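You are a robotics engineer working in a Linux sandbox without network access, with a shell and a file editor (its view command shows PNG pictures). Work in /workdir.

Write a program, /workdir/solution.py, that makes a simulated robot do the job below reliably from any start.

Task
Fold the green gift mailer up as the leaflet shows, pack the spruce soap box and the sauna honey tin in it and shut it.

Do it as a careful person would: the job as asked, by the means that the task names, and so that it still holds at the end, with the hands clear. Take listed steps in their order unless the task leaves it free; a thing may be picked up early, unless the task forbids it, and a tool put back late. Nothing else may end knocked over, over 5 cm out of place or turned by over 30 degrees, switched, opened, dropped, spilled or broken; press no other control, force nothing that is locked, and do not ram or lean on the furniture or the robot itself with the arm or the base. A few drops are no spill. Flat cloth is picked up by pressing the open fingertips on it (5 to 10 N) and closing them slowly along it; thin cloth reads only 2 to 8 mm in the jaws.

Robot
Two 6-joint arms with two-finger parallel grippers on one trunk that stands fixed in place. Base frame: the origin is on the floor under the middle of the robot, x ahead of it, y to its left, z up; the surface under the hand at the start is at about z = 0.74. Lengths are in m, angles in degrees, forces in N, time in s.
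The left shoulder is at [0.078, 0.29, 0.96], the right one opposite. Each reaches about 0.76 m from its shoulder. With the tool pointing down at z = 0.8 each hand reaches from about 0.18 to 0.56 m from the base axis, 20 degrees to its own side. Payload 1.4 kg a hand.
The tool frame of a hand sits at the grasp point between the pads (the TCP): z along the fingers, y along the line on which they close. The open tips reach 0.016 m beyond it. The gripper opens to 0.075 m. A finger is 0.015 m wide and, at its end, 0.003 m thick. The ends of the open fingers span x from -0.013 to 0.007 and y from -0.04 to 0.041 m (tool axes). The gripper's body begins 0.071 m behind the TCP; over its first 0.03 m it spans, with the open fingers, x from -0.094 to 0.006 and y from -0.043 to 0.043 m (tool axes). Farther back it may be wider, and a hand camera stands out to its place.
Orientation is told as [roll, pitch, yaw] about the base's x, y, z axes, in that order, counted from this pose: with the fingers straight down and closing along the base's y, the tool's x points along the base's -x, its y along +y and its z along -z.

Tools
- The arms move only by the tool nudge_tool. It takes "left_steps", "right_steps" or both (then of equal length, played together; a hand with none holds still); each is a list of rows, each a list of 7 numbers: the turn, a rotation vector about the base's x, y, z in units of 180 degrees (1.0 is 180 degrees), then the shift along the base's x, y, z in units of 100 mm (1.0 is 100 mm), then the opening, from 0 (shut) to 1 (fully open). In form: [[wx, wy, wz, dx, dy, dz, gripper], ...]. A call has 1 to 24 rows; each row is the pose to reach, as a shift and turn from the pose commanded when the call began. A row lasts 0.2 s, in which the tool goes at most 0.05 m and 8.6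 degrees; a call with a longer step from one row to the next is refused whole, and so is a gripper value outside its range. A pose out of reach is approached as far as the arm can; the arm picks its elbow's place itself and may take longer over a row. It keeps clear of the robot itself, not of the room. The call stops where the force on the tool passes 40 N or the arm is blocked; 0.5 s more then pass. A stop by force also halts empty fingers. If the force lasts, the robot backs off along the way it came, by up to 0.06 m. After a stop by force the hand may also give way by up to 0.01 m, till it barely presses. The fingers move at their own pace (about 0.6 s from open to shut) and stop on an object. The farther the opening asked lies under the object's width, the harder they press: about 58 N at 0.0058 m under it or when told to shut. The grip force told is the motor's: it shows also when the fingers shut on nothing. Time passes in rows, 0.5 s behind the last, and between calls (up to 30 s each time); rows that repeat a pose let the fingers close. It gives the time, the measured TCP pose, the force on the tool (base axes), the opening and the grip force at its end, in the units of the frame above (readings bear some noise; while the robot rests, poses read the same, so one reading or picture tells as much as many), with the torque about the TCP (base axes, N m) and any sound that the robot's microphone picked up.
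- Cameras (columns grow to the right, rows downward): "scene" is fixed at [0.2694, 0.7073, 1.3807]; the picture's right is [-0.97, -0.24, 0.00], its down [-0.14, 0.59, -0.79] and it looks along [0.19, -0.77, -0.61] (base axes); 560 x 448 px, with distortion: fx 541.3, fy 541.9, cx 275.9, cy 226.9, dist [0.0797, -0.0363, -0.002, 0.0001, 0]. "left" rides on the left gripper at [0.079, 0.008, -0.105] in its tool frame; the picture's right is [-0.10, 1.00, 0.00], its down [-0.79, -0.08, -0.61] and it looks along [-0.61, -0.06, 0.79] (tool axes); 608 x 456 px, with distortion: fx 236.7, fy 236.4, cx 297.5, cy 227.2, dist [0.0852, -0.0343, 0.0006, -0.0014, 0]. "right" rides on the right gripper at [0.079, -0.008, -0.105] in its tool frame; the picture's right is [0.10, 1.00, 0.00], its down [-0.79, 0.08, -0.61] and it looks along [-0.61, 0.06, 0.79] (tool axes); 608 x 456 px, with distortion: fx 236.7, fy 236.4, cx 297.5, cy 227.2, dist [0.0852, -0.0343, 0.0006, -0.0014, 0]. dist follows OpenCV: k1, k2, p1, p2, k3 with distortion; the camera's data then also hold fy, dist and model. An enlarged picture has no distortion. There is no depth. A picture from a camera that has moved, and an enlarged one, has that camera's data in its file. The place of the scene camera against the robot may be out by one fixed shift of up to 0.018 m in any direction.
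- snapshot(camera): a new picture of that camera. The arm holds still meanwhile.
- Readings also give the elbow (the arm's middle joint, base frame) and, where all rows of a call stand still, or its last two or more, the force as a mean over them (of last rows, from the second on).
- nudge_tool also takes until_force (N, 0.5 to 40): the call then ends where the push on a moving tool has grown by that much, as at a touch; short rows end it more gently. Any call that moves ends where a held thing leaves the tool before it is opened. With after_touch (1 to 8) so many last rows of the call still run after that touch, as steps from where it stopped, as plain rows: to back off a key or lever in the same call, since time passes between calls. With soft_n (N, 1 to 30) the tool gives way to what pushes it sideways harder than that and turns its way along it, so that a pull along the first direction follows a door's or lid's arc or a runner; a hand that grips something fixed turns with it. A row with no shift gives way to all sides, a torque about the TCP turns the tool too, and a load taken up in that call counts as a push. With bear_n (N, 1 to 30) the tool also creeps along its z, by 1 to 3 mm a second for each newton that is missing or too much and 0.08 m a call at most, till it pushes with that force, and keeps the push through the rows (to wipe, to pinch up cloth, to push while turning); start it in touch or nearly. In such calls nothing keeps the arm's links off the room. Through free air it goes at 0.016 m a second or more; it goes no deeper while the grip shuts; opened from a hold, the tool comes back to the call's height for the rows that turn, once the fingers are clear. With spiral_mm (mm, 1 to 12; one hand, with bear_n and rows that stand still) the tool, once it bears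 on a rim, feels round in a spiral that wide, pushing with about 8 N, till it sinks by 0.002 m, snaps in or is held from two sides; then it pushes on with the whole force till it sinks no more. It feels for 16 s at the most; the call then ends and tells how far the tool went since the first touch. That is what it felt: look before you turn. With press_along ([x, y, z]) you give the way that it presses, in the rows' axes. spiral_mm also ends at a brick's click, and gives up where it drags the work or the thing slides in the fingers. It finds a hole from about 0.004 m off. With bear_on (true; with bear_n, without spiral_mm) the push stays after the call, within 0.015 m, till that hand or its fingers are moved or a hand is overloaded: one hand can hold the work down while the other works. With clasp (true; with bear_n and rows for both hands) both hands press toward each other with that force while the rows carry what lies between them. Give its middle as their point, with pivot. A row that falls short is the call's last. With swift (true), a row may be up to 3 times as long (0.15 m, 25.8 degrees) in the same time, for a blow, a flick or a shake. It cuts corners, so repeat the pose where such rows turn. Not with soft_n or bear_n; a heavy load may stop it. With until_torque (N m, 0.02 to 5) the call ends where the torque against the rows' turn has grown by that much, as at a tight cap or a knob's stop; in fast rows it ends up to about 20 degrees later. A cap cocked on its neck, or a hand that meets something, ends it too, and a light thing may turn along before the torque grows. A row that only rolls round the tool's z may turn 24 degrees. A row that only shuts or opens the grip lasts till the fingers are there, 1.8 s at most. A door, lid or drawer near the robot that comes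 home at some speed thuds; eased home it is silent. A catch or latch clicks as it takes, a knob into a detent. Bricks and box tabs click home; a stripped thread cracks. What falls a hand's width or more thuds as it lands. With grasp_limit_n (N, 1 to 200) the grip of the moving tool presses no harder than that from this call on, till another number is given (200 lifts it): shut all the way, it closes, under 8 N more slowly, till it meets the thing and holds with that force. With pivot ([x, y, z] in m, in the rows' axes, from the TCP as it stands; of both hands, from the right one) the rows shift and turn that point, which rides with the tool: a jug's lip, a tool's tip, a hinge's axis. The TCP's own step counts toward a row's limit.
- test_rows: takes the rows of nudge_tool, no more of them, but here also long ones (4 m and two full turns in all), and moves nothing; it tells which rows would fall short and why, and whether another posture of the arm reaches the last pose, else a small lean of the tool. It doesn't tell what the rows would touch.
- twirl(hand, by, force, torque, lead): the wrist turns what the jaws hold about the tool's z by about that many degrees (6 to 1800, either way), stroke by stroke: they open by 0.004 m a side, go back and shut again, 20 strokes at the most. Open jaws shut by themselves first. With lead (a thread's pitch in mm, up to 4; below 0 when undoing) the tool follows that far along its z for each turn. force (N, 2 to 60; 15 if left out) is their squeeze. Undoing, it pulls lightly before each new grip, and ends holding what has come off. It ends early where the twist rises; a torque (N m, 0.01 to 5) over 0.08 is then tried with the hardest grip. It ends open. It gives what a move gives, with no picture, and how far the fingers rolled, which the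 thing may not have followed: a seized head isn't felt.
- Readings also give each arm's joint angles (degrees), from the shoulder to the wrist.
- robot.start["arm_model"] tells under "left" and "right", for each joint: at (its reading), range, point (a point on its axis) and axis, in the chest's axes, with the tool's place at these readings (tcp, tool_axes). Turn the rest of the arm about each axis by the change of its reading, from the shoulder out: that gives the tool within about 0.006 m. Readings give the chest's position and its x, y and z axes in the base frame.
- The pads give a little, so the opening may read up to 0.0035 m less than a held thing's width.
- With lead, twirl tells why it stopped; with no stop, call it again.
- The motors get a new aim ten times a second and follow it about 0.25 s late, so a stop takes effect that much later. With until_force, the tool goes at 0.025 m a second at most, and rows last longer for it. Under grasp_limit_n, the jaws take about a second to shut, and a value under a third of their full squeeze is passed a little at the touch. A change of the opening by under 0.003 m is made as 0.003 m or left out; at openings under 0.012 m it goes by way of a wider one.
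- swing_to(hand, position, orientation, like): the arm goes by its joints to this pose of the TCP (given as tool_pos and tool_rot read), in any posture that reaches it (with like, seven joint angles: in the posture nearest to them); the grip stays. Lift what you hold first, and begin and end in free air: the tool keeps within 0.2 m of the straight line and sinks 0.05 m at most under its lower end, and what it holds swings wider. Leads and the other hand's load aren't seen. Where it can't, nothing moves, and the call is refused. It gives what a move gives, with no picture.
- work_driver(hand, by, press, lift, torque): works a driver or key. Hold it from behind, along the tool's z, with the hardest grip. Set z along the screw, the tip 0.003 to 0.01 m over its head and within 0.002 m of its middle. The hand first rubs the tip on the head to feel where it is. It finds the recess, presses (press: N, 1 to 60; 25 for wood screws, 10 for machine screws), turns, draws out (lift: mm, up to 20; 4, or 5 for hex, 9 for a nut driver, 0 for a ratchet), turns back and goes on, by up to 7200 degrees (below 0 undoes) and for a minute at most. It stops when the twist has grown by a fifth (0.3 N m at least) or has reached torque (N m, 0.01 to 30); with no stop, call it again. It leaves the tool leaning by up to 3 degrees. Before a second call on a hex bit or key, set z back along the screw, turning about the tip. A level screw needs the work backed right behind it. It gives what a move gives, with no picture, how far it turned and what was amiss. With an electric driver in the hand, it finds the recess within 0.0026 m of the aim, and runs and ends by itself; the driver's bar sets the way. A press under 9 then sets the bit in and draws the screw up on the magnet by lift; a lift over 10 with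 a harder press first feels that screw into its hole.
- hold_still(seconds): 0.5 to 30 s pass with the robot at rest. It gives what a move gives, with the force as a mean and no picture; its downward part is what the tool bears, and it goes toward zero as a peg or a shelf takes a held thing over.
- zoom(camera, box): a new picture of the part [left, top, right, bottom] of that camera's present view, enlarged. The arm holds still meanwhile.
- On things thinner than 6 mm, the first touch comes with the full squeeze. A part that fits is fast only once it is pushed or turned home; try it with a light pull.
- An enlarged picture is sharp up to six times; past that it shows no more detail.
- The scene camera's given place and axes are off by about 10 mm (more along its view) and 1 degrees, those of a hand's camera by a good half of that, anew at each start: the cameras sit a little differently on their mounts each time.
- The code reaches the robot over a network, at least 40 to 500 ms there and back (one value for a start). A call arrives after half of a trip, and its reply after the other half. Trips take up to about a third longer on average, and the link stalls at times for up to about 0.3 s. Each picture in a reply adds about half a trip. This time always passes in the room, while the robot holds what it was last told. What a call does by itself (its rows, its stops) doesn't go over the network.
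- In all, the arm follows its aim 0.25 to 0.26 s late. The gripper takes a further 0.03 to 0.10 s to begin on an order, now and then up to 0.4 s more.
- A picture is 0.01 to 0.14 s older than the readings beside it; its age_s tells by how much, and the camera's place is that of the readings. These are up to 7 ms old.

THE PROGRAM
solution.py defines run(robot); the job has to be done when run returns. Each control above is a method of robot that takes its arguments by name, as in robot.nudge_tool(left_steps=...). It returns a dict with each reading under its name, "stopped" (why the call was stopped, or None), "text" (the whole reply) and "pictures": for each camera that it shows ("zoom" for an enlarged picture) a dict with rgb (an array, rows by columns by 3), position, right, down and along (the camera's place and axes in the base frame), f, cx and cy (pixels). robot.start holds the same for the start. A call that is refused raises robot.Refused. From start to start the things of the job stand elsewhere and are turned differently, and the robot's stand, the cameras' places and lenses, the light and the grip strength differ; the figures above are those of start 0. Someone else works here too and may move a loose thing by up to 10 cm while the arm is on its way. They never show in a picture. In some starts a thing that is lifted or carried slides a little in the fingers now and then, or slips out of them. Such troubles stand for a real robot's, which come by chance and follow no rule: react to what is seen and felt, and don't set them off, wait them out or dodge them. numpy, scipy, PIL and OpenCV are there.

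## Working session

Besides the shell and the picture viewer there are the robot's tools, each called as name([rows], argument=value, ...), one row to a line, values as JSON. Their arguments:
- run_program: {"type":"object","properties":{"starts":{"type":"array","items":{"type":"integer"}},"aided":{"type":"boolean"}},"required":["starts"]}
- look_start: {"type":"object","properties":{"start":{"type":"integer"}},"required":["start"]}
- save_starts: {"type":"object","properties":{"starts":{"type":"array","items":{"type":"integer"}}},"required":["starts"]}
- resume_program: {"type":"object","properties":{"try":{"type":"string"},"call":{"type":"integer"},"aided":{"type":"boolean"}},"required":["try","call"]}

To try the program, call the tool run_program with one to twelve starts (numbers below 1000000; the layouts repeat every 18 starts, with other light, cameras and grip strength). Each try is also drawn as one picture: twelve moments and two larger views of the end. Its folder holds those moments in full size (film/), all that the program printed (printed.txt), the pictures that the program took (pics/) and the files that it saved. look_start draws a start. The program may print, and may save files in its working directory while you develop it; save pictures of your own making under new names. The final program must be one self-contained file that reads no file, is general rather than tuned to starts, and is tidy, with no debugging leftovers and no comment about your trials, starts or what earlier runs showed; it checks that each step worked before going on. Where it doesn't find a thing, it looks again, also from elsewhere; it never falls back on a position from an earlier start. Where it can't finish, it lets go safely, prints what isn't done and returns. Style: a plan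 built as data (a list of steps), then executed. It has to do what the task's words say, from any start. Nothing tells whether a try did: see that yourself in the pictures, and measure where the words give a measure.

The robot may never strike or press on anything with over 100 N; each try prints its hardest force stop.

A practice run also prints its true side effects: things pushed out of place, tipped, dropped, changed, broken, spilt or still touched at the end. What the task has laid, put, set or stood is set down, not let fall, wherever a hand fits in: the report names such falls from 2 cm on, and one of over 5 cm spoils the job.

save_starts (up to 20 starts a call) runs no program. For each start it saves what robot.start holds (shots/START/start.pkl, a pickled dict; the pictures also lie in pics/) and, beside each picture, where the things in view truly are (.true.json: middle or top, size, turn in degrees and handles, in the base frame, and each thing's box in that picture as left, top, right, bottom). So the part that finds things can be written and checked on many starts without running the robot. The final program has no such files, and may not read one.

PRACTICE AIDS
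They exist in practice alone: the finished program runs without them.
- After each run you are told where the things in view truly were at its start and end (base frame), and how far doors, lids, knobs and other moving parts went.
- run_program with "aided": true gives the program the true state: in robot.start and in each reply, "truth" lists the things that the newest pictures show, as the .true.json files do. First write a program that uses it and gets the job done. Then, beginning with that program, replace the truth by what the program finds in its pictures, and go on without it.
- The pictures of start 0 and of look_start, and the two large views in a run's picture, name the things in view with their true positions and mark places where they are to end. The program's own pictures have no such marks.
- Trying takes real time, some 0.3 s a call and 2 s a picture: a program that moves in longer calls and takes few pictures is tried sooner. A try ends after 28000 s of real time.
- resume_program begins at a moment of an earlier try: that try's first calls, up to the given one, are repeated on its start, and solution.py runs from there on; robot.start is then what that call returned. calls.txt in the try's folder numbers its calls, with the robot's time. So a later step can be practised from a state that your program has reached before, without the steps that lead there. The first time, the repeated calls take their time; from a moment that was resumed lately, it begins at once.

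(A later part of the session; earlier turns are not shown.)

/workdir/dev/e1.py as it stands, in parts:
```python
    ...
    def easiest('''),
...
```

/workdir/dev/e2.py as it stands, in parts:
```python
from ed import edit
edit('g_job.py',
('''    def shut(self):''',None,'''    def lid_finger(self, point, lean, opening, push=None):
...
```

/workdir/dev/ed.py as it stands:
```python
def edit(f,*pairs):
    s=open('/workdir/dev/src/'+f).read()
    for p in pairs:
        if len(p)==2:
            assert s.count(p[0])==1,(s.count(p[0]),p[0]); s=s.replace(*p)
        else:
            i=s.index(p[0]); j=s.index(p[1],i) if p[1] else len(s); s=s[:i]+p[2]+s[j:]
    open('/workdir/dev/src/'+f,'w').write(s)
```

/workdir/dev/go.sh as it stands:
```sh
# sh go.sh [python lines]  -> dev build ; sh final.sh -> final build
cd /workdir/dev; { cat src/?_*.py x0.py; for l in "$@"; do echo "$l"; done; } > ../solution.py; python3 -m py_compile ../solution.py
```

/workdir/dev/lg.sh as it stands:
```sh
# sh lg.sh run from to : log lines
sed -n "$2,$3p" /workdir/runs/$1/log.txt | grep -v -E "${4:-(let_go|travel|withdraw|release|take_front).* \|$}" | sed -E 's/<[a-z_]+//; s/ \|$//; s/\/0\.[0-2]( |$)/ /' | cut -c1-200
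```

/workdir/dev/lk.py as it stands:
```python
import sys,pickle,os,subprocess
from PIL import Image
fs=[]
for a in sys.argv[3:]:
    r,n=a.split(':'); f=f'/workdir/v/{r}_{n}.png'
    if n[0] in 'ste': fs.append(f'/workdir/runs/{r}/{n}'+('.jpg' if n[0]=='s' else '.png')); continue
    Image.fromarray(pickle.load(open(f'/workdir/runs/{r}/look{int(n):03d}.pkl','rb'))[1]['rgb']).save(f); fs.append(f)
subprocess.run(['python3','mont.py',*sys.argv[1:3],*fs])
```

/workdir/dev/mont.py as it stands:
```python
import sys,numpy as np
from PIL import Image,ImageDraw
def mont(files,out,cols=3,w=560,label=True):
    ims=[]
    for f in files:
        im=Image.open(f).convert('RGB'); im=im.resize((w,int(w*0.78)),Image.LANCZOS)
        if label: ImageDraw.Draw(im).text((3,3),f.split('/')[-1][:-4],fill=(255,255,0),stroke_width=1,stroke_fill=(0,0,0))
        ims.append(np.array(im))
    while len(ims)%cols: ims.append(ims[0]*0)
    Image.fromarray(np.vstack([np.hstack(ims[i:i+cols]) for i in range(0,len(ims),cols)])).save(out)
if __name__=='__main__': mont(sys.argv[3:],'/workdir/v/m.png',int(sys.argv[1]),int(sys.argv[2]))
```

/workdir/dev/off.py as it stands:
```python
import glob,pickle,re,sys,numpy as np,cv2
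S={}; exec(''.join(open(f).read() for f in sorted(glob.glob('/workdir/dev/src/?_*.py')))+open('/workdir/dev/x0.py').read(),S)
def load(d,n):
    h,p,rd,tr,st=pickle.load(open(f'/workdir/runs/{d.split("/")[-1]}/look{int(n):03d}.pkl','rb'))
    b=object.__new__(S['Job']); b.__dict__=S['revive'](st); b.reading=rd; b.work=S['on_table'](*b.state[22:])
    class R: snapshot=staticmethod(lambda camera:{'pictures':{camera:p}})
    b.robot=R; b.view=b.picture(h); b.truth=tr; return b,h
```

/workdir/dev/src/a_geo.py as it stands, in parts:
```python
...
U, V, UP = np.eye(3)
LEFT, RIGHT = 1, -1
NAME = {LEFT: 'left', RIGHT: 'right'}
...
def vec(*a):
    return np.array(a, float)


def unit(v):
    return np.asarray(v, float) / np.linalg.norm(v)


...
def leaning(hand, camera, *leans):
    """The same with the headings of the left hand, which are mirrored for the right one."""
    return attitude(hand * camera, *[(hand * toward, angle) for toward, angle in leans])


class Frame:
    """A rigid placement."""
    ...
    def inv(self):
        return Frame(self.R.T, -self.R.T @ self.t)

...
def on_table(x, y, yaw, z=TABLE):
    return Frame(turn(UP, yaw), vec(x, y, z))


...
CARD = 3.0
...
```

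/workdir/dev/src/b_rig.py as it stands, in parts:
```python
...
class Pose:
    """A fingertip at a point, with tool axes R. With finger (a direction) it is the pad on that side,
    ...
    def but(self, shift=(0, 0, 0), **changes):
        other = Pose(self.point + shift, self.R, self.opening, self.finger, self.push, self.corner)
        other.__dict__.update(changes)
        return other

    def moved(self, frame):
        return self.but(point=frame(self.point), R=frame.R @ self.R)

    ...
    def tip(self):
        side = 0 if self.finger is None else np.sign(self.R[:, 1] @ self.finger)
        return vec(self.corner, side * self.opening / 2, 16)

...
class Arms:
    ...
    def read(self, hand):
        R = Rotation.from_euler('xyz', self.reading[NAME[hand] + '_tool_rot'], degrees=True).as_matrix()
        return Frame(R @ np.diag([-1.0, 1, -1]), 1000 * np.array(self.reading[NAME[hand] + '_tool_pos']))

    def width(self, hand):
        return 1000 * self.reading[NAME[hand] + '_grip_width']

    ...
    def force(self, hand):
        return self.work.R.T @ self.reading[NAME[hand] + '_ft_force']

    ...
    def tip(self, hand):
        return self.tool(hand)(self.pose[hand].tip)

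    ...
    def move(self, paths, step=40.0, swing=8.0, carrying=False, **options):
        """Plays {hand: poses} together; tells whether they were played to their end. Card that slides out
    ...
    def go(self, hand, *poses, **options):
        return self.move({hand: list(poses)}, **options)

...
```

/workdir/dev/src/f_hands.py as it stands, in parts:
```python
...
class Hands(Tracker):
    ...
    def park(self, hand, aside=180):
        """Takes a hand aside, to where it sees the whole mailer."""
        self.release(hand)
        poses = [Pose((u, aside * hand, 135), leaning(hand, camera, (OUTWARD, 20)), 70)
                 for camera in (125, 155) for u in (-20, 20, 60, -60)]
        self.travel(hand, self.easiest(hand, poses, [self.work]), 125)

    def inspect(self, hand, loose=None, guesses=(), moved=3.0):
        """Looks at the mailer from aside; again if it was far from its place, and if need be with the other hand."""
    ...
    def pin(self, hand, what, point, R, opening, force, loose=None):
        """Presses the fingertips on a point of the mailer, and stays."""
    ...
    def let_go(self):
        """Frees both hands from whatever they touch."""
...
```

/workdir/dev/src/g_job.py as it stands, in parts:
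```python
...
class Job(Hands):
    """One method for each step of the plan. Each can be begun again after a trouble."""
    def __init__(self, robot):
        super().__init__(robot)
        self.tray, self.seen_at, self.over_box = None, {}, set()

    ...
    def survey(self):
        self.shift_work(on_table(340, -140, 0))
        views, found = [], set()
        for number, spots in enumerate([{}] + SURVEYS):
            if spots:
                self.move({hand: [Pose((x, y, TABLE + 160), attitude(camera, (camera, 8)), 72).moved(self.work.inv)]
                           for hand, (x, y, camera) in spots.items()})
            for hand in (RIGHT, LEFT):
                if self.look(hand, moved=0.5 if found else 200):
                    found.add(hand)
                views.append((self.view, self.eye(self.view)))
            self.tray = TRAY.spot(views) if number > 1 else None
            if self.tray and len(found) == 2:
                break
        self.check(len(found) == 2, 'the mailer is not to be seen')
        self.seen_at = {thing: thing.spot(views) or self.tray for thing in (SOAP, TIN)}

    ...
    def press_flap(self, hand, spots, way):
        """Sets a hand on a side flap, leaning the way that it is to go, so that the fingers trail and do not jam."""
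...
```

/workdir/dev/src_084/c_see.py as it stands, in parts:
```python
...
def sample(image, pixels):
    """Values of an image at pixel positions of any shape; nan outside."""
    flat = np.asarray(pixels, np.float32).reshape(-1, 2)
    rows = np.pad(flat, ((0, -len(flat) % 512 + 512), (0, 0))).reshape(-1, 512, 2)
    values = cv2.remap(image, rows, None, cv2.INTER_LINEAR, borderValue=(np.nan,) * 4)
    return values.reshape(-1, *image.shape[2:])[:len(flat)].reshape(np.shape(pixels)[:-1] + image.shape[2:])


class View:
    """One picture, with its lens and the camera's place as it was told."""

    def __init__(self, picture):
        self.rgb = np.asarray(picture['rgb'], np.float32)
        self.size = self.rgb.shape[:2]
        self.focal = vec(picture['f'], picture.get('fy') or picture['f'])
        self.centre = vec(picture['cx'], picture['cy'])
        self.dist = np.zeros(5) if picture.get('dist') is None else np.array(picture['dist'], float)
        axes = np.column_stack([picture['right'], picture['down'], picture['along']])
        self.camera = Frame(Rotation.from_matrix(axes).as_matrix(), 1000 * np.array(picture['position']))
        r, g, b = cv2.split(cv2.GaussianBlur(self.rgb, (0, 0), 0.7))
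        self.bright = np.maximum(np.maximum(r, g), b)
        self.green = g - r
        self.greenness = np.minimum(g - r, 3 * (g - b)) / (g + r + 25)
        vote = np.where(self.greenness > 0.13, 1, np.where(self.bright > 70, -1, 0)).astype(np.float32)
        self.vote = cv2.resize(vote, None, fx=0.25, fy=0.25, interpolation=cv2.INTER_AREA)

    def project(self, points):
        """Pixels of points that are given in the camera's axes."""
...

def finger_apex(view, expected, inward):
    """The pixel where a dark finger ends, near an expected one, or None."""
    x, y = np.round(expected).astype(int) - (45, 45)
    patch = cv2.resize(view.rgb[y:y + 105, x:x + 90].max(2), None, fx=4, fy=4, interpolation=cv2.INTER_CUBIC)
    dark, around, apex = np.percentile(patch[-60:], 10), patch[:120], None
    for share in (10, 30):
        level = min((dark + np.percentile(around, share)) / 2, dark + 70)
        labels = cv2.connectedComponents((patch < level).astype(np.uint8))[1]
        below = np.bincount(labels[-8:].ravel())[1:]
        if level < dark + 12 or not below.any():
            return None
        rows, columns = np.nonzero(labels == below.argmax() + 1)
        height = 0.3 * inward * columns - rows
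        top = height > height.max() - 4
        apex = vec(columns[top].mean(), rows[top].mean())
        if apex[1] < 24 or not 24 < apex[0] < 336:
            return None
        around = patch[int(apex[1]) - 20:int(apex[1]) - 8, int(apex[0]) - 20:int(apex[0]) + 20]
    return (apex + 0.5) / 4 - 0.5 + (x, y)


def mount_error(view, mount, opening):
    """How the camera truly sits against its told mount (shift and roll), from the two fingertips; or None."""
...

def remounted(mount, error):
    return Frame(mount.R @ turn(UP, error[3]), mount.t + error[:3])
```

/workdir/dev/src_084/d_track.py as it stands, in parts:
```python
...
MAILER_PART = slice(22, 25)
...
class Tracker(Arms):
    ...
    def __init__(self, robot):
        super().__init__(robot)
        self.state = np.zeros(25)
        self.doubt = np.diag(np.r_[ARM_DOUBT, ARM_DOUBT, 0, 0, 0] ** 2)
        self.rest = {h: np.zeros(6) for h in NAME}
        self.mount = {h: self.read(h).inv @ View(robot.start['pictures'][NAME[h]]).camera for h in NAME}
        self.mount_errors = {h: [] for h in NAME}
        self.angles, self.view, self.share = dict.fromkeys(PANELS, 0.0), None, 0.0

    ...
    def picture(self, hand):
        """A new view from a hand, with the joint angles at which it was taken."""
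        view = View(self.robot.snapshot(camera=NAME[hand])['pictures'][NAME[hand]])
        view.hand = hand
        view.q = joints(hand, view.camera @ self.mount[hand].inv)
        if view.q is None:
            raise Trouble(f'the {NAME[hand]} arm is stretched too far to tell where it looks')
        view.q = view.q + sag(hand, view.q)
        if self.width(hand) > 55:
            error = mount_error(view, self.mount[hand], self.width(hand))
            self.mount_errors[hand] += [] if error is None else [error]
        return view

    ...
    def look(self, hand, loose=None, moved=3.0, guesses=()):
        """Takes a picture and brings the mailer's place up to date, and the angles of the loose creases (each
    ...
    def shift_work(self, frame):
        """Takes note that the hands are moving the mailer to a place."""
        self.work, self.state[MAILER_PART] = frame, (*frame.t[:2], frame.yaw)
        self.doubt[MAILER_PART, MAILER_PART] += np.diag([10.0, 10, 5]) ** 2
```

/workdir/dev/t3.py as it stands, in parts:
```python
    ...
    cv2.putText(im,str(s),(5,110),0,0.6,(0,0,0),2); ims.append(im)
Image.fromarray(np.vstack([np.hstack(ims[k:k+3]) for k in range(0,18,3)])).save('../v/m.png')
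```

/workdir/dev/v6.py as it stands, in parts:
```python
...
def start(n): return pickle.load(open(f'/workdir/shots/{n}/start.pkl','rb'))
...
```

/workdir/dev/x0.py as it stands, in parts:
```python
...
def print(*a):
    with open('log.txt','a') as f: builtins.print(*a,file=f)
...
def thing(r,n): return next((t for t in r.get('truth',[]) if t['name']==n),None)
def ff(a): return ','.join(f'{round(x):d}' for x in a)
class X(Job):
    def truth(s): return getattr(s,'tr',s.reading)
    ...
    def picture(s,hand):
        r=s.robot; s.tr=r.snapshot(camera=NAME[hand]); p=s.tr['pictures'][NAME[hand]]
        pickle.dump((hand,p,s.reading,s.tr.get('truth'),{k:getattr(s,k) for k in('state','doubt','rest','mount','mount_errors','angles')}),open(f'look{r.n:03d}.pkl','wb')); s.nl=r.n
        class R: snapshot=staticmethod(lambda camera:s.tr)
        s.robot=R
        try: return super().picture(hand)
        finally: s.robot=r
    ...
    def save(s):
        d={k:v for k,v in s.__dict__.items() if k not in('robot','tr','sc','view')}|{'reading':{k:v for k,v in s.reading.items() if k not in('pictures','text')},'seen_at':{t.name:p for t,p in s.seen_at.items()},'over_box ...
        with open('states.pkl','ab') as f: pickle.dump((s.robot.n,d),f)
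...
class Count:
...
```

```bash
cd /workdir/dev && cat > t5.py <<'E'
from off import *
for n in (2,5,8,11,25):
    b,h=load('085_start27',n); print(n,h,np.round(b.mount_errors[h][-1:],1),len(b.mount_errors[h]),b.view.q.round(0)); b.look(h,None,0.5 if n>2 else 200); print('   ',b.state[:11].round(1),b.rest[h].round(1))
E
python3 t5.py; python3 lk.py 3 520 085_start27:2 085_start27:5 085_start27:11
```

```text
2 1 [] 0 [-23.   7. 104.  70.  90. -22.]
    [ 0.3 -1.  -0.7  0.   1.2  0.5 -0.1  0.  -0.  -0.  -0.1] [ 0.  -0.2  0.1  0.1  0.  -0. ]
5 1 [] 0 [ 16.  12. 105.  61.  82. -49.]
    [ 0.1  1.2  0.8 -5.4  0.7 -5.1 -0.2 -0.1  0.  -0.   0.6] [-0.  -0.  -0.4 -0.  -0.1 -0. ]
8 1 [] 0 [ 41.  23.  88.  66.  85. -23.]
    [ 1.4  2.  -0.  -6.2  0.9 -4.8  0.  -0.1 -0.1 -0.   0.7] [-0.1 -0.8  0.5 -0.3 -0.2 -0.1]
11 1 [] 0 [ 54.  62.  49.  69.  81. -17.]
    [ 1.7 -0.7  2.6 -6.4  1.3 -3.7  0.1  0.  -0.3  0.   1.4] [-0.3 -0.9  2.2 -0.  -0.3  0. ]
25 1 [] 0 [ 54.  63.  52.  66.  80. -18.]
    [ 1.7 -0.9  2.7 -6.3  1.4 -3.7  0.1 -0.  -0.3  0.   1.4] [-0.  -0.4  1.1  0.  -0.2 -0. ]
```

View /workdir/v/m.png

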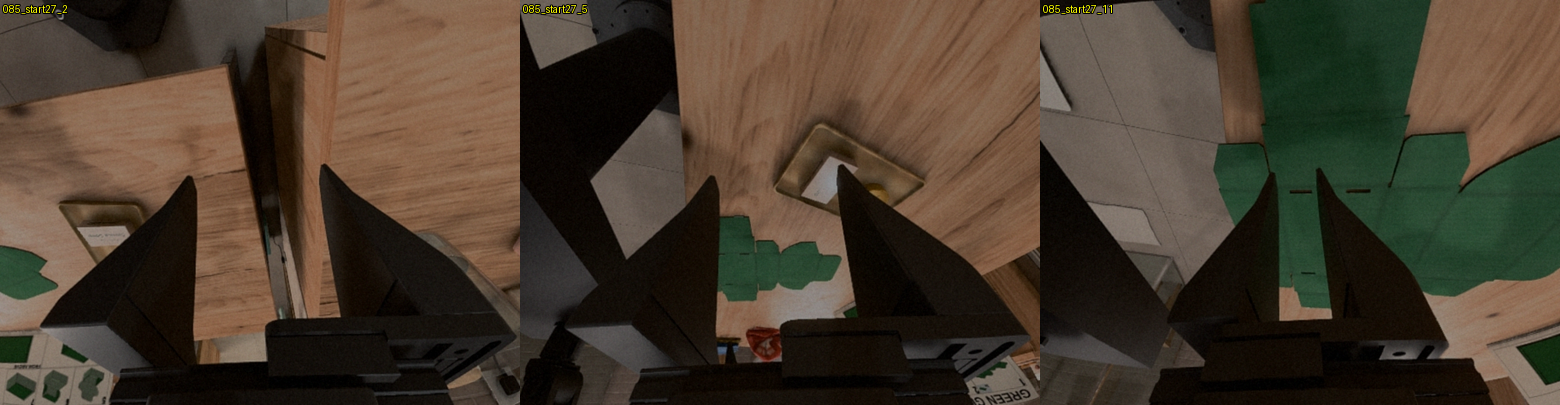

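```bash
cd /workdir/dev && ls ../shots | tr '\n' ' '; cat > t5.py <<'E'
from off import *
globals().update({k:v for k,v in S.items() if k not in('print',)})
for n in (2,5,8):
    b,h=load('085_start27',n); view,mount,opening=b.view,b.mount[h],b.width(h)
    tips = np.array([(6.3, side * (opening / 2 + 0.7), 15.3) for side in (-1, 1)])
    found = [finger_apex(view, view.project(mount.inv(tip)), -np.sign(tip[1])) for tip in tips]
    print(view.project(mount.inv(tips)).ravel(),found,view.focal)
    if all(f is not None for f in found): print(least_squares(lambda x: (view.project(remounted(mount, x).inv(tips)) - found).ravel(), np.zeros(4)).x)
E
python3 t5.py
```

```text
0 1 10 11 12 13 14 15 16 17 2 3 4 5 6 7 8 9 [234.1 205.4 363.7 194.5] [array([221.8, 198. ]), None] [236.7 236.4]
[236.6 205.2 361.  194.7] [array([224.8, 197.8]), array([372.2, 156. ])] [236.7 236.4]
[-20.8  -6.   15.1  10.7]
[236.6 205.2 361.  194.7] [None, array([374.4, 185.3])] [236.7 236.4]
```

save_starts(starts=[1000,1001,1002,1003,1004,1005,1006,1007,1008,1009,1010,1011,1012,1013,1014,1015,1016,1017,1018,1019])

```text
shots/1000: start.pkl, pics/000_scene.true.json, pics/000_right.true.json, pics/000_left.true.json
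shots/1001: start.pkl, pics/000_scene.true.json, pics/000_right.true.json, pics/000_left.true.json
shots/1002: start.pkl, pics/000_scene.true.json, pics/000_right.true.json, pics/000_left.true.json
shots/1003: start.pkl, pics/000_scene.true.json, pics/000_right.true.json, pics/000_left.true.json
shots/1004: start.pkl, pics/000_scene.true.json, pics/000_right.true.json, pics/000_left.true.json
shots/1005: start.pkl, pics/000_scene.true.json, pics/000_right.true.json, pics/000_left.true.json
shots/1006: start.pkl, pics/000_scene.true.json, pics/000_right.true.json, pics/000_left.true.json
shots/1007: start.pkl, pics/000_scene.true.json, pics/000_right.true.json, pics/000_left.true.json
shots/1008: start.pkl, pics/000_scene.true.json, pics/000_right.true.json, pics/000_left.true.json
shots/1009: start.pkl, pics/000_scene.true.json, pics/000_right.true.json, pics/000_left.true.json
shots/1010: start.pkl, pics/000_scene.true.json, pics/000_right.true.json, pics/000_left.true.json
shots/1011: start.pkl, pics/000_scene.true.json, pics/000_right.true.json, pics/000_left.true.json
shots/1012: start.pkl, pics/000_scene.true.json, pics/000_right.true.json, pics/000_left.true.json
shots/1013: start.pkl, pics/000_scene.true.json, pics/000_right.true.json, pics/000_left.true.json
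shots/1014: start.pkl, pics/000_scene.true.json, pics/000_right.true.json, pics/000_left.true.json
shots/1015: start.pkl, pics/000_scene.true.json, pics/000_right.true.json, pics/000_left.true.json
shots/1016: start.pkl, pics/000_scene.true.json, pics/000_right.true.json, pics/000_left.true.json
shots/1017: start.pkl, pics/000_scene.true.json, pics/000_right.true.json, pics/000_left.true.json
shots/1018: start.pkl, pics/000_scene.true.json, pics/000_right.true.json, pics/000_left.true.json
shots/1019: start.pkl, pics/000_scene.true.json, pics/000_right.true.json, pics/000_left.true.json
```

```bash
cd /workdir/dev && cat > t5.py <<'E'
from off import *
globals().update({k:v for k,v in S.items() if k not in('print',)})
rows=[]; none=0; E=[]
for d in sorted(glob.glob('../shots/*')):
    st=pickle.load(open(d+'/start.pkl','rb'))
    class R: start=st
    j=Job(R)
    for h in NAME:
        v=View(st['pictures'][NAME[h]]); r,g,b=cv2.split(cv2.GaussianBlur(v.rgb,(0,0),2)); wood=(r>1.15*g)&(g>1.1*b)&(r>0.6*np.percentile(r,95))
        gr=(v.greenness>0.13)&(g>25)
        e=mount_error(v,j.mount[h],j.width(h)); none+=e is None
        if e is not None: E.append(e)
        rows.append([int(d[9:]),h,*np.median(v.rgb[wood],0),np.percentile(r,90),*(np.median(v.rgb[gr],0) if gr.sum()>3000 else [np.nan]*3),np.std((v.rgb[...,1]-g)[wood])])
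rows=np.array(rows); rows=rows[np.argsort(rows[:,2])]
print(rows[:6].round()); print(rows[-4:].round()); print('r/g',np.percentile(rows[:,2]/rows[:,3],[0,10,50,90,100]).round(2)*100,'g/b',np.percentile(rows[:,3]/rows[:,4],[0,10,50,90,100])*100); print(none,len(rows),np.std(E,0),np.abs(E).max(0))
E
python3 t5.py
```

```text
[[  13.    1.  172.  130.  100.  196.   56.  103.   75.    9.]
 [   5.    1.  175.  134.  103.  192.   43.   88.   59.    6.]
 [1010.    1.  176.  143.  116.  212.   nan   nan   nan    5.]
 [   1.    1.  176.  131.   97.  196.   55.   97.   65.    6.]
 [1004.    1.  176.  133.   97.  195.   41.   83.   50.    6.]
 [1006.    1.  177.  135.  108.  195.   48.   91.   68.    7.]]
[[1014.   -1.  248.  180.  136.  254.   73.  120.   84.    9.]
 [  12.   -1.  250.  191.  149.  253.   67.  112.   76.    8.]
 [1009.   -1.  251.  191.  152.  254.   83.  140.  103.    5.]
 [1013.   -1.  252.  197.  156.  254.   59.  110.   79.    7.]]
r/g [117. 127. 131. 135. 142.] g/b [116.7 123.5 127.7 134.8 138.5]
16 76 [4.8 4.2 5.7 0.4] [11.5 11.  12.8  1.3]
```

```bash
cd /workdir/dev && cat > t5.py <<'E'
from off import *
globals().update({k:v for k,v in S.items() if k not in('print',)})
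seen=set(); D={'single':[],'comp2':[],'comp3':[]}
for d in sorted(glob.glob('../runs/08[145]*'))[::-1]:
    s=d.split('start')[1]
    if s in seen: continue
    seen.add(s); L=sorted(glob.glob(d+'/look*.pkl')); last,_=load(d,L[-1][-7:-4])
    for h,ns in ((-1,(1,4,7)),(1,(2,5,8))):
        ref=np.median(last.mount_errors[h],0) if last.mount_errors[h] else np.zeros(4); comp=0; o=[]
        for k,n in enumerate(ns):
            b,hh=load(d,n); v=b.view; e=mount_error(v,b.mount[h],b.width(h)); D['single'].append(np.full(4,np.nan) if e is None else e-ref)
            if k: comp=np.maximum(comp,v.rgb)
        v.rgb=comp; e=mount_error(v,b.mount[h],b.width(h)); D['comp2'].append(np.full(4,np.nan) if e is None else e-ref)
        A=np.array(last.mount_errors[h]).reshape(-1,4)
        if s=='27' or len(A)<8 or (np.abs(A-ref)[:,:3].max(1)>2.5).mean()>.15: print(s,h,'n',len(A),'bad',(np.abs(A-ref)[:,:3].max(1)>2.5).sum(),ref,e,np.percentile(b.view.bright,85))
for k in ('single','comp2'):
    A=np.array(D[k]); m=np.abs(A[:,:3]).max(1); print(k,len(A),'none',np.isnan(m).sum(),'>2',(m>2).sum(),'>4',(m>4).sum(),np.nanmedian(A,0))
E
python3 t5.py
```

```text
27 -1 n 3 bad 0 [ 4.4 -3.2  0.9  0.8] [ 4.5 -3.2  0.8  0.7] 244.95155
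27 1 n 0 bad 0 [0. 0. 0. 0.] [-15.3  -1.6  17.6  -0.1] 131.6694
22 -1 n 2 bad 0 [-4.7  3.7 10.1 -0.3] [-4.6  3.7 10.  -0. ] 218.02719
22 1 n 3 bad 0 [ 3.9 -1.9  3.3 -0. ] [ 3.9 -1.8  3.3 -0.2] 175.2537
13 -1 n 5 bad 0 [ 0.6  1.9 -2.1  0.2] None 206.05197
13 1 n 3 bad 1 [ 8.4 -2.5 -7.4  0.3] [ 8.1 -2.4 -7.1  0.2] 192.38052
11 -1 n 7 bad 3 [-3.8 -0.6  4.9 -0.1] [-3.6 -0.8  4.6  0.1] 253.28365
11 1 n 6 bad 0 [-1.7 -7.2  5.9  0.2] [-1.7 -7.2  5.8  0.2] 197.64088
0 -1 n 7 bad 0 [ 0.8  4.1 -3.   0.6] [ 0.7  4.  -2.6  0.9] 250.40286
5 1 n 6 bad 0 [-5.  -1.5  1.6  0.4] None 192.34814
3 1 n 6 bad 1 [-2.8 -5.5 -1.7  0.2] [-2.8 -5.4 -1.6  0. ] 179.36894
10 1 n 7 bad 1 [ 8.4 -3.2 -5.9 -0. ] [ 8.4 -3.1 -5.8 -0.2] 192.65065
1 1 n 3 bad 0 [-0.2  2.7  1.3  0.3] [-0.1  2.8  1.1  0.3] 188.47421
9 1 n 4 bad 0 [-10.3  -1.5   7.    0.6] [-9.8 -1.6  6.4  0.6] 206.66605
8 1 n 5 bad 0 [-2.6  4.4 -1.7 -0. ] [-3.1  4.5 -1.3 -0.5] 193.77899
17 1 n 5 bad 1 [-6.  -4.5 10.3  0.5] [-5.9 -4.5 10.   0.5] 232.15245
14 -1 n 7 bad 0 [ 1.7 -3.4  9.4  0. ] [ 1.8 -3.3  9.4  0.2] 242.65668
single 126 none 32 >2 5 >4 3 [ 0.  0.  0. -0.]
comp2 42 none 7 >2 1 >4 1 [0.  0.  0.1 0.1]
```

```bash
cd /workdir/dev && cat > t5.py <<'E'
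from off import *
globals().update({k:v for k,v in S.items() if k not in('print',)})
from PIL import Image
seen=set(); P=[]; data=[]
for d in sorted(glob.glob('../runs/08[145]*'))[::-1]:
    s=d.split('start')[1]
    if s in seen: continue
    seen.add(s); L=sorted(glob.glob(d+'/look*.pkl')); last,_=load(d,L[-1][-7:-4])
    for f in L:
        n=int(f[-7:-4]); h,p,rd,tr,st=pickle.load(open(f,'rb'))
        w=1000*rd[NAME[h]+'_grip_width']
        ref=np.median(last.mount_errors[h],0) if last.mount_errors[h] else vec(-15.3,-1.6,17.6,-.1)
        if w>55: data.append((s,n,h,p,w,last.mount[h].R,last.mount[h].t,ref))
pickle.dump(data,open('mountdata.pkl','wb'))
for s,n,h,p,w,R,t,ref in data:
    if n>8: continue
    v=View(p); m=Frame(R,t)
    for side in(-1,1):
        tip=vec(6.3,side*(w/2+.7),15.3); e=v.project(m.inv(tip)); f=finger_apex(v,e,-side); tr=v.project(remounted(m,ref).inv(tip))
        if f is None or np.linalg.norm(f-tr)>3:
            x,y=np.round(e).astype(int)-45; im=cv2.resize(v.rgb[y:y+105,x:x+90].astype(np.uint8),None,fx=1.5,fy=1.5); cv2.putText(im,f'{s}:{n}'+'*'*(f is not None),(2,14),0,.5,(255,255,0)); P.append(im)
print(len(P),len(data)); P+=[P[0]*0]*(-len(P)%11)
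Image.fromarray(np.vstack([np.hstack(P[i:i+11]) for i in range(0,len(P),11)])).save('../v/m.png')
E
python3 t5.py
```

```text
38 497
```

View /workdir/v/m.png

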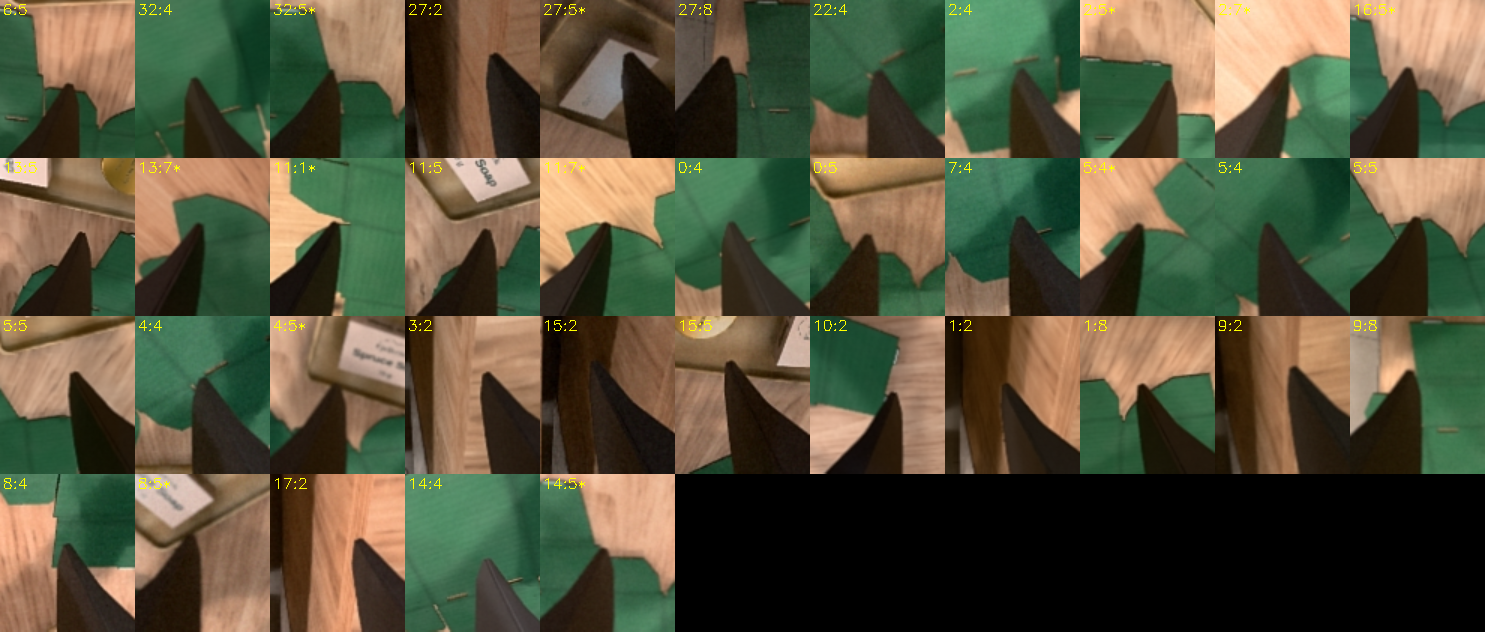

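```bash
cd /workdir/dev && cat > t6.py <<'E'
from off import *
globals().update({k:v for k,v in S.items() if k not in('print',)})
data=pickle.load(open('mountdata.pkl','rb')); IN=[];OUT=[]
for s,n,h,p,w,R,t,ref in data:
    v=View(p); m=remounted(Frame(R,t),ref); g=cv2.GaussianBlur(v.rgb[...,1],(0,0),.7)
    for side in(-1,1):
        tip=vec(6.3,side*(w/2+.7),15.3); a=v.project(m.inv(tip))
        if v.bright[int(a[1])-8,int(a[0])]<140: continue
        row=[]
        for z in (14,12,10,7,4,0,-4,-8,-12):
            ys=np.arange(0,14,.1); L=sample(g,v.project(m.inv(np.c_[np.full_like(ys,6.3),side*(w/2+ys),np.full_like(ys,z)]))); d=L[10:]-L[:-10]; row.append(ys[5:-5][d.argmax()])
        OUT.append(row); row=[]
        for x in (4,2,0,-2,-4,-6,-8,-10,-12,-15,-18):
            zs=np.arange(-25,25,.2); L=sample(g,v.project(m.inv(np.c_[np.full_like(zs,x),np.full_like(zs,side*w/2),zs]))); d=L[16:]-L[:-16]; row.append(zs[8:-8][d.argmax()])
        IN.append(row)
for A in (OUT,IN): print(len(A)); print(np.percentile(A,[25,50,75],axis=0))
E
python3 t6.py
```

```text
345
[[2.5 2.8 3.2 3.7 4.2 5.  5.7 6.3 7.4]
 [2.7 3.  3.4 3.9 4.4 5.2 5.9 6.6 7.7]
 [3.  3.3 3.7 4.2 4.7 5.4 6.1 6.9 8. ]]
345
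[[16.8 16.6 16.6 16.8 16.6 15.2 12.8 10.6  8.4  5.2  2. ]
 [17.6 17.4 17.4 17.4 17.6 17.  14.2 12.4 10.2  7.   4.4]
 [18.2 18.4 18.2 18.4 18.6 18.6 16.8 14.6 12.6  9.4  7.2]]
```

```bash
cd /workdir/dev && cat > e3.py <<'E'
from ed import edit
edit('c_see.py',('def finger_apex(','def remounted(','''FINGER = np.array([(x, 0, min(17.4, 22.8 + 1.05 * x)) for x in range(-18, 5, 2)]
                  + [(6.3, 5.2 - 0.185 * z, z) for z in range(14, -13, -2)])


def mount_error(view, mount, opening):
    """How the camera truly sits against its told mount (shift and roll), from the fingers' outlines; or None."""
    shade = np.log(cv2.GaussianBlur(view.rgb[..., 1], (0, 0), 0.7) + np.maximum(view.green, 0) + 90)
    points = np.array([(FINGER + opening / 2 * V) * (1, side, 1) for side in (-1, 1)])
    pixels = view.project(mount.inv(points))
    way = np.concatenate([np.gradient(part, axis=1) for part in np.split(pixels, [12], axis=1)], axis=1)
    normals = way[..., ::-1] * [[(-1, 1)], [(1, -1)]] / np.linalg.norm(way, axis=2, keepdims=True)

    def rise(pixels):
        return np.nan_to_num(sample(shade, pixels + normals) - sample(shade, pixels - normals))

    shifts = np.mgrid[-30:31, -30:31].reshape(2, -1).T[:, None, None]
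    pixels = pixels + shifts[np.minimum(rise(pixels + shifts), 0.2).sum(2).argmax(0), 0]
    error, offsets = np.zeros(4), np.arange(-2, 2.1, 0.2)
    for _ in range(2):
        edges = pixels + normals * offsets[rise(pixels + np.multiply.outer(offsets, normals)).argmax(0), None]

        def misses(x):
            return np.sum((view.project(remounted(mount, x).inv(points)) - edges) * normals, 2).ravel()

        error = least_squares(misses, error, loss='cauchy', f_scale=0.5).x
        pixels = view.project(remounted(mount, error).inv(points))
    return error if np.mean(np.abs(misses(error)) < 0.7) > 0.75 and abs(error[3]) < 3 else None


'''))
E
python3 e3.py; cat > t6.py <<'E'
from off import *
import time
globals().update({k:v for k,v in S.items() if k not in('print',)})
data=pickle.load(open('mountdata.pkl','rb')); A=[]; G={}; t0=time.time()
for s,n,h,p,w,R,t,ref in data:
    e=mount_error(View(p),Frame(R,t),w); A.append(np.full(4,np.nan) if e is None else e-ref); G.setdefault((s,h),[]).append(A[-1])
    if e is not None and np.abs(A[-1][:3]).max()>3: print(s,n,h,round(w),A[-1])
A=np.array(A); m=np.abs(A[:,:3]).max(1); np.set_printoptions(precision=2); print(len(A),'none',np.isnan(m).sum(),'>2',(m>2).sum(),np.nanmedian(A,0),(time.time()-t0)/len(A))
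print('survey none',sum(np.isnan(a[0]) for a,d in zip(A,data) if d[1]<9))
M=np.array([np.nanmedian(g,0) for g in G.values()]); print('between',M.std(0),np.abs(M).max(0),'within',np.mean([np.nanstd(g,0) for g in G.values()],0))
for h in(1,-1): print(np.mean([np.nanmedian(g,0) for k,g in G.items() if k[1]==h],0))
E
python3 t6.py
```

```text
2 356 1 74 [ 0.9 -0.5 -3.5 -1.7]
16 591 -1 71 [-0.7 -0.7  3.6 -0.9]
17 342 1 73 [  7.5   4.7 -12.9   0.7]
497 none 24 >2 8 [-0.09  0.07  0.76  0.12] 0.03142020783913687
survey none 1
between [0.13 0.2  0.35 0.17] [0.36 0.45 1.69 0.39] within [0.18 0.09 0.43 0.17]
[-0.06  0.22  0.67 -0.  ]
[-0.13 -0.15  0.94  0.21]
```

```bash
cd /workdir/dev && cat > e4.py <<'E'
from ed import edit
edit('c_see.py',('min(17.4, 22.8 + 1.05 * x)','min(16.7, 22.1 + 1.05 * x)'),('(6.3, 5.2 - 0.185 * z, z) for z in range(14, -13, -2)','(6.3, 5.07 - 0.185 * z, z) for z in range(13, -14, -2)'),
('''    def __init__(self, picture):
        self.rgb = np.asarray(picture['rgb'], np.float32)''','''    def __init__(self, picture, gain=1.0):
        self.rgb = np.float32(gain * np.asarray(picture['rgb']))'''))
edit('d_track.py',('''        self.mount = {h: self.read(h).inv @ View(robot.start['pictures'][NAME[h]]).camera for h in NAME}
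''','''        first = {h: View(robot.start['pictures'][NAME[h]]) for h in NAME}
        self.gain = {h: np.clip(190 / np.percentile(first[h].bright, 90), 1, 3) for h in NAME}
        self.mount = {h: self.read(h).inv @ first[h].camera for h in NAME}
'''),("['pictures'][NAME[hand]])\n        view.hand","['pictures'][NAME[hand]], self.gain[hand])\n        view.hand"))
edit('g_job.py',("if self.look(hand, moved=0.5 if found else 200):","if self.look(hand, moved=0.5 if found else 200) and self.mount_errors[hand]:"))
E
python3 e4.py; sed -i "s/'mount_errors','angles')/'mount_errors','angles','gain')/" x0.py; sed -i "s/b.reading=rd;/b.reading=rd; b.__dict__.setdefault('gain',{1:1.,-1:1.});/" off.py; cat t4.py; python3 t4.py; sed -n 1,30p chk.py | grep -n -i -E "plat|body" | head
```

```text
from dry import *
M=[(276,-104,14),(377,-184,23),(302,-144,1),(271,-176,-34),(296,-153,28),(277,-71,26),(256,-75,4),(251,-126,10),(216,-218,-12),(376,-231,14),(305,-172,-27),(372,-132,-9),(388,-31,-22),(351,-133,-16),(301,-71,13),(429,-152,-36),(284,-105,11),(384,-171,2)]
for k,m in enumerate(M):
    R=Fake(*m); R.job=b=D(R); b.stage=1; b.bench=S['on_table'](376,-105 if k not in(1,4,9,17) else -170,-22); b.park(-1)
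    o=[]; p0=b.pin
    def pin(h,w,p,Rr,*a): o.append(f"u{p[0]:.0f} cam{np.degrees(np.arctan2(Rr[1,0],Rr[0,0])):.0f} lean{np.degrees(np.arccos(-Rr[2,2])):.0f}"); p0(h,w,p,Rr,*a)
    b.pin=pin; b.drag()
    print(k,o,[(key[1][:8],n,round(v)) for key,w in R.seen.items() for n,v in w.items() if n[0] in 'jpgh' and v<NEED[n[0]]-4])
0 ['u28 cam92 lean15', 'u28 cam-91 lean9'] []
1 ['u-28 cam92 lean16', 'u28 cam-114 lean12'] []
2 ['u-28 cam91 lean10', 'u28 cam-90 lean8'] []
3 ['u-28 cam90 lean7', 'u175 cam-90 lean8'] []
4 ['u28 cam93 lean30', 'u28 cam-114 lean11'] []
5 ['u28 cam91 lean9', 'u28 cam-90 lean8'] []
6 ['u28 cam92 lean15', 'u28 cam-91 lean9'] []
7 ['u28 cam93 lean23', 'u28 cam-91 lean10'] []
8 ['u28 cam91 lean15', 'u85 cam-91 lean8'] [('park:849', 'pR', 9), ('approach', 'pR', 2), ('pin:895<', 'pR', 9), ('pin:900<', 'pR', 9)]
9 ['u-28 cam91 lean9', 'u28 cam-114 lean10'] []
10 ['u-28 cam90 lean7', 'u28 cam-90 lean8'] []
11 ['u-28 cam91 lean8', 'u28 cam-89 lean9'] []
12 ['u-28 cam90 lean7', 'u28 cam-90 lean7'] []
13 ['u-28 cam91 lean8', 'u28 cam-90 lean7'] []
14 ['u0 cam91 lean9', 'u28 cam-90 lean7'] []
15 ['u-28 cam89 lean10', 'u28 cam-89 lean10'] []
16 ['u0 cam91 lean10', 'u28 cam-91 lean9'] []
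17 ['u-85 cam91 lean9', 'u28 cam-89 lean10'] []
```

```bash
cd /workdir/dev && grep -n -E "TRAY|^bench" ../runs/085_start0/log.txt | cut -c1-170; sh lg.sh 085_start0 12 32 | grep drag | cut -c1-130
```

```text
1:1  look r 0.90 d65,-48,6 W276,-105,15 | M(276,-104,0,14,0) SOAP(388,231,12,119,0) TIN(304,191,12,109,0) TRAY(348,212,4,115,0)
10:bench 376,-105,-22 tray 342,209,24
57:60 travel<park r -21,-179,134 e-1,1,-1 F3,1,1 g70/0.0 | TRAY(385,253,4,125,0)
121:bench 405,-105,-13 tray 342,209,24
182:bench 400,-105,-13 tray 342,209,24
222:bench 396,-95,-9 tray 342,209,24
341:bench 386,-70,-8 tray 342,209,24
20 drag l -141,80,4 e-23,9,-2 F-7,2,10 g24 r 7,-130,5 e-7,14,-1 F-3,6,12 g24/0.0 | M(278,-107,1,13,0)
21 drag l -41,60,4 e24,0,-3 F-4,1,2 g24 r 41,-188,7 e10,-15,2 F-3,-1,1 g24/0.0 | M(295,-121,1,9,0)
22 drag l -41,65,3 e-20,-7,-4 F-8,-2,10 g24 r 38,-180,4 e0,-7,-1 F0,-2,3 g24/0.3
23 drag l 22,106,1 e9,1,-6 F-8,-1,7 g24 r 32,-150,4 e-1,-4,-1 F0,-4,6 g24/0.5 | M(329,-94,1,0,0) SOAP(410,258,12,125,0) TIN(330,20
24 drag l 34,123,-1 e6,-3,-7 F-7,-3,12 g24 r 26,-127,4 e-2,-1,-1 F0,-5,7 g24/0.4 | M(337,-81,1,-3,0) SOAP(420,276,12,128,0) TIN(34
25 drag l 34,125,-1 e6,-1,-8 F-2,-6,15 g24 r 25,-120,5 e-3,6,0 F-1,-4,5 g24/0.1
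26 drag l 35,130,-1 e7,4,-7 F-5,-5,12 g24 r 25,-117,5 e-3,9,0 F-1,-2,5 g24/0.0
27 drag l 33,131,6 e-1,1,0 F2,0,1 g24 r 24,-116,11 e0,0,-1 F0,0,-2 g24/0.0
```

```bash
cd /workdir/dev && cat > x1.py <<'E'
def way_of(s,n=9):
    start, goal = s.state[MAILER_PART].copy(), vec(*s.bench.t[:2], s.bench.yaw)
    return [on_table(*(start+k*(goal-start))) for k in np.linspace(0,1,n)]
def one(s,N,bear=False,op=74):
    way=way_of(s); hand=RIGHT
    def pose(point,camera,lean):
        ahead = unit((s.work.inv @ s.bench)(point) - point)
        return Pose(point, leaning(hand, camera, (camera, lean)))
    best=s.easiest(hand,[pose(vec(u,-10,CARD),c,l) for l in (5,15) for u in (53,90) for c in (90,115,65,140)],way[::2],15)
    s.pin(hand,'flap',best.point,best.R,op,N)
    s.shift_work(s.bench)
    path=[s.pose[hand].moved(s.bench.inv@p) for p in way]; d=unit(path[-1].point-path[0].point); P=s.pose[hand].push
    if bear:
        s.go(hand,*[p.but(push=P+0.4*N*d) for p in path[1:]],step=6,swing=2.5,bear_n=N)
        s.aim[hand]=s.read(hand); s.adrift.add(hand)
    else:
        for st in ((1,2),(3,4),(5,6),(7,8,8)):
            if not s.go(hand,*[path[k].but(push=P+0.4*N*d) for k in st],step=10,swing=4): break
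            P=P-UP*np.clip(0.4*(N-s.force(hand)[2]),-4,4)
    s.go(hand,s.pose[hand].but(point=s.tip(hand)+7*UP,push=None))
def two(s,N,op=0):
    way=way_of(s); p0=s.pin
    s.pin=lambda h,w,p,R,o,f:p0(h,w,p,R,op or 5,N)
    s.press_flap(LEFT, (-28, 0, -85, 28, 85), way); s.press_flap(RIGHT, (28, 85, 175, -28), way); del s.pin
    s.shift_work(s.bench)
    paths = {h: [pose.moved(s.bench.inv @ place) for place in way] for h, pose in s.pose.items()}
    d={h:unit(p[-1].point-p[0].point) for h,p in paths.items()}; P={h:s.pose[h].push for h in NAME}
    for st in ((1,2),(3,4),(5,6),(7,8,8)):
        if not s.move({h:[paths[h][k].but(push=P[h]+0.4*N*d[h]) for k in st] for h in NAME},step=10,swing=4): break
        P={h:P[h]-UP*np.clip(0.4*(N-s.force(h)[2]),-4,4) for h in NAME}
    s.move({hand: [pose.but(point=s.tip(hand) + 7 * UP, push=None)] for hand, pose in s.pose.items()})
X.save=lambda s:None
def run(robot):
    b=X(Count(robot)); b.survey(); b.park(LEFT,220); b.inspect(RIGHT)
    def T():
        m=thing(b.truth(),'green gift mailer'); return vec(m['centre'][0]*1000,m['centre'][1]*1000,m['yaw']+90)
    for name,f in (('one16',lambda:one(b,16)),('onebear10',lambda:one(b,10,True)),('one10',lambda:one(b,10)),('two15',lambda:two(b,15)),('one22',lambda:one(b,22))):
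        for goal in ((376,-165,-22),(285,-140,20)):
            b.bench=on_table(*goal); t0=T(); want=goal-b.state[22:]
            try: f()
            except Trouble as e: print('Trouble',e); b.let_go()
            b.park(LEFT,220); b.inspect(RIGHT,moved=12)
            print('RES',name,'want',ff(want),'err',ff(T()-t0-want),'est',ff(b.state[22:]-goal))
E
sh go.sh "$(cat x1.py)"
```

```text
(no output)
```

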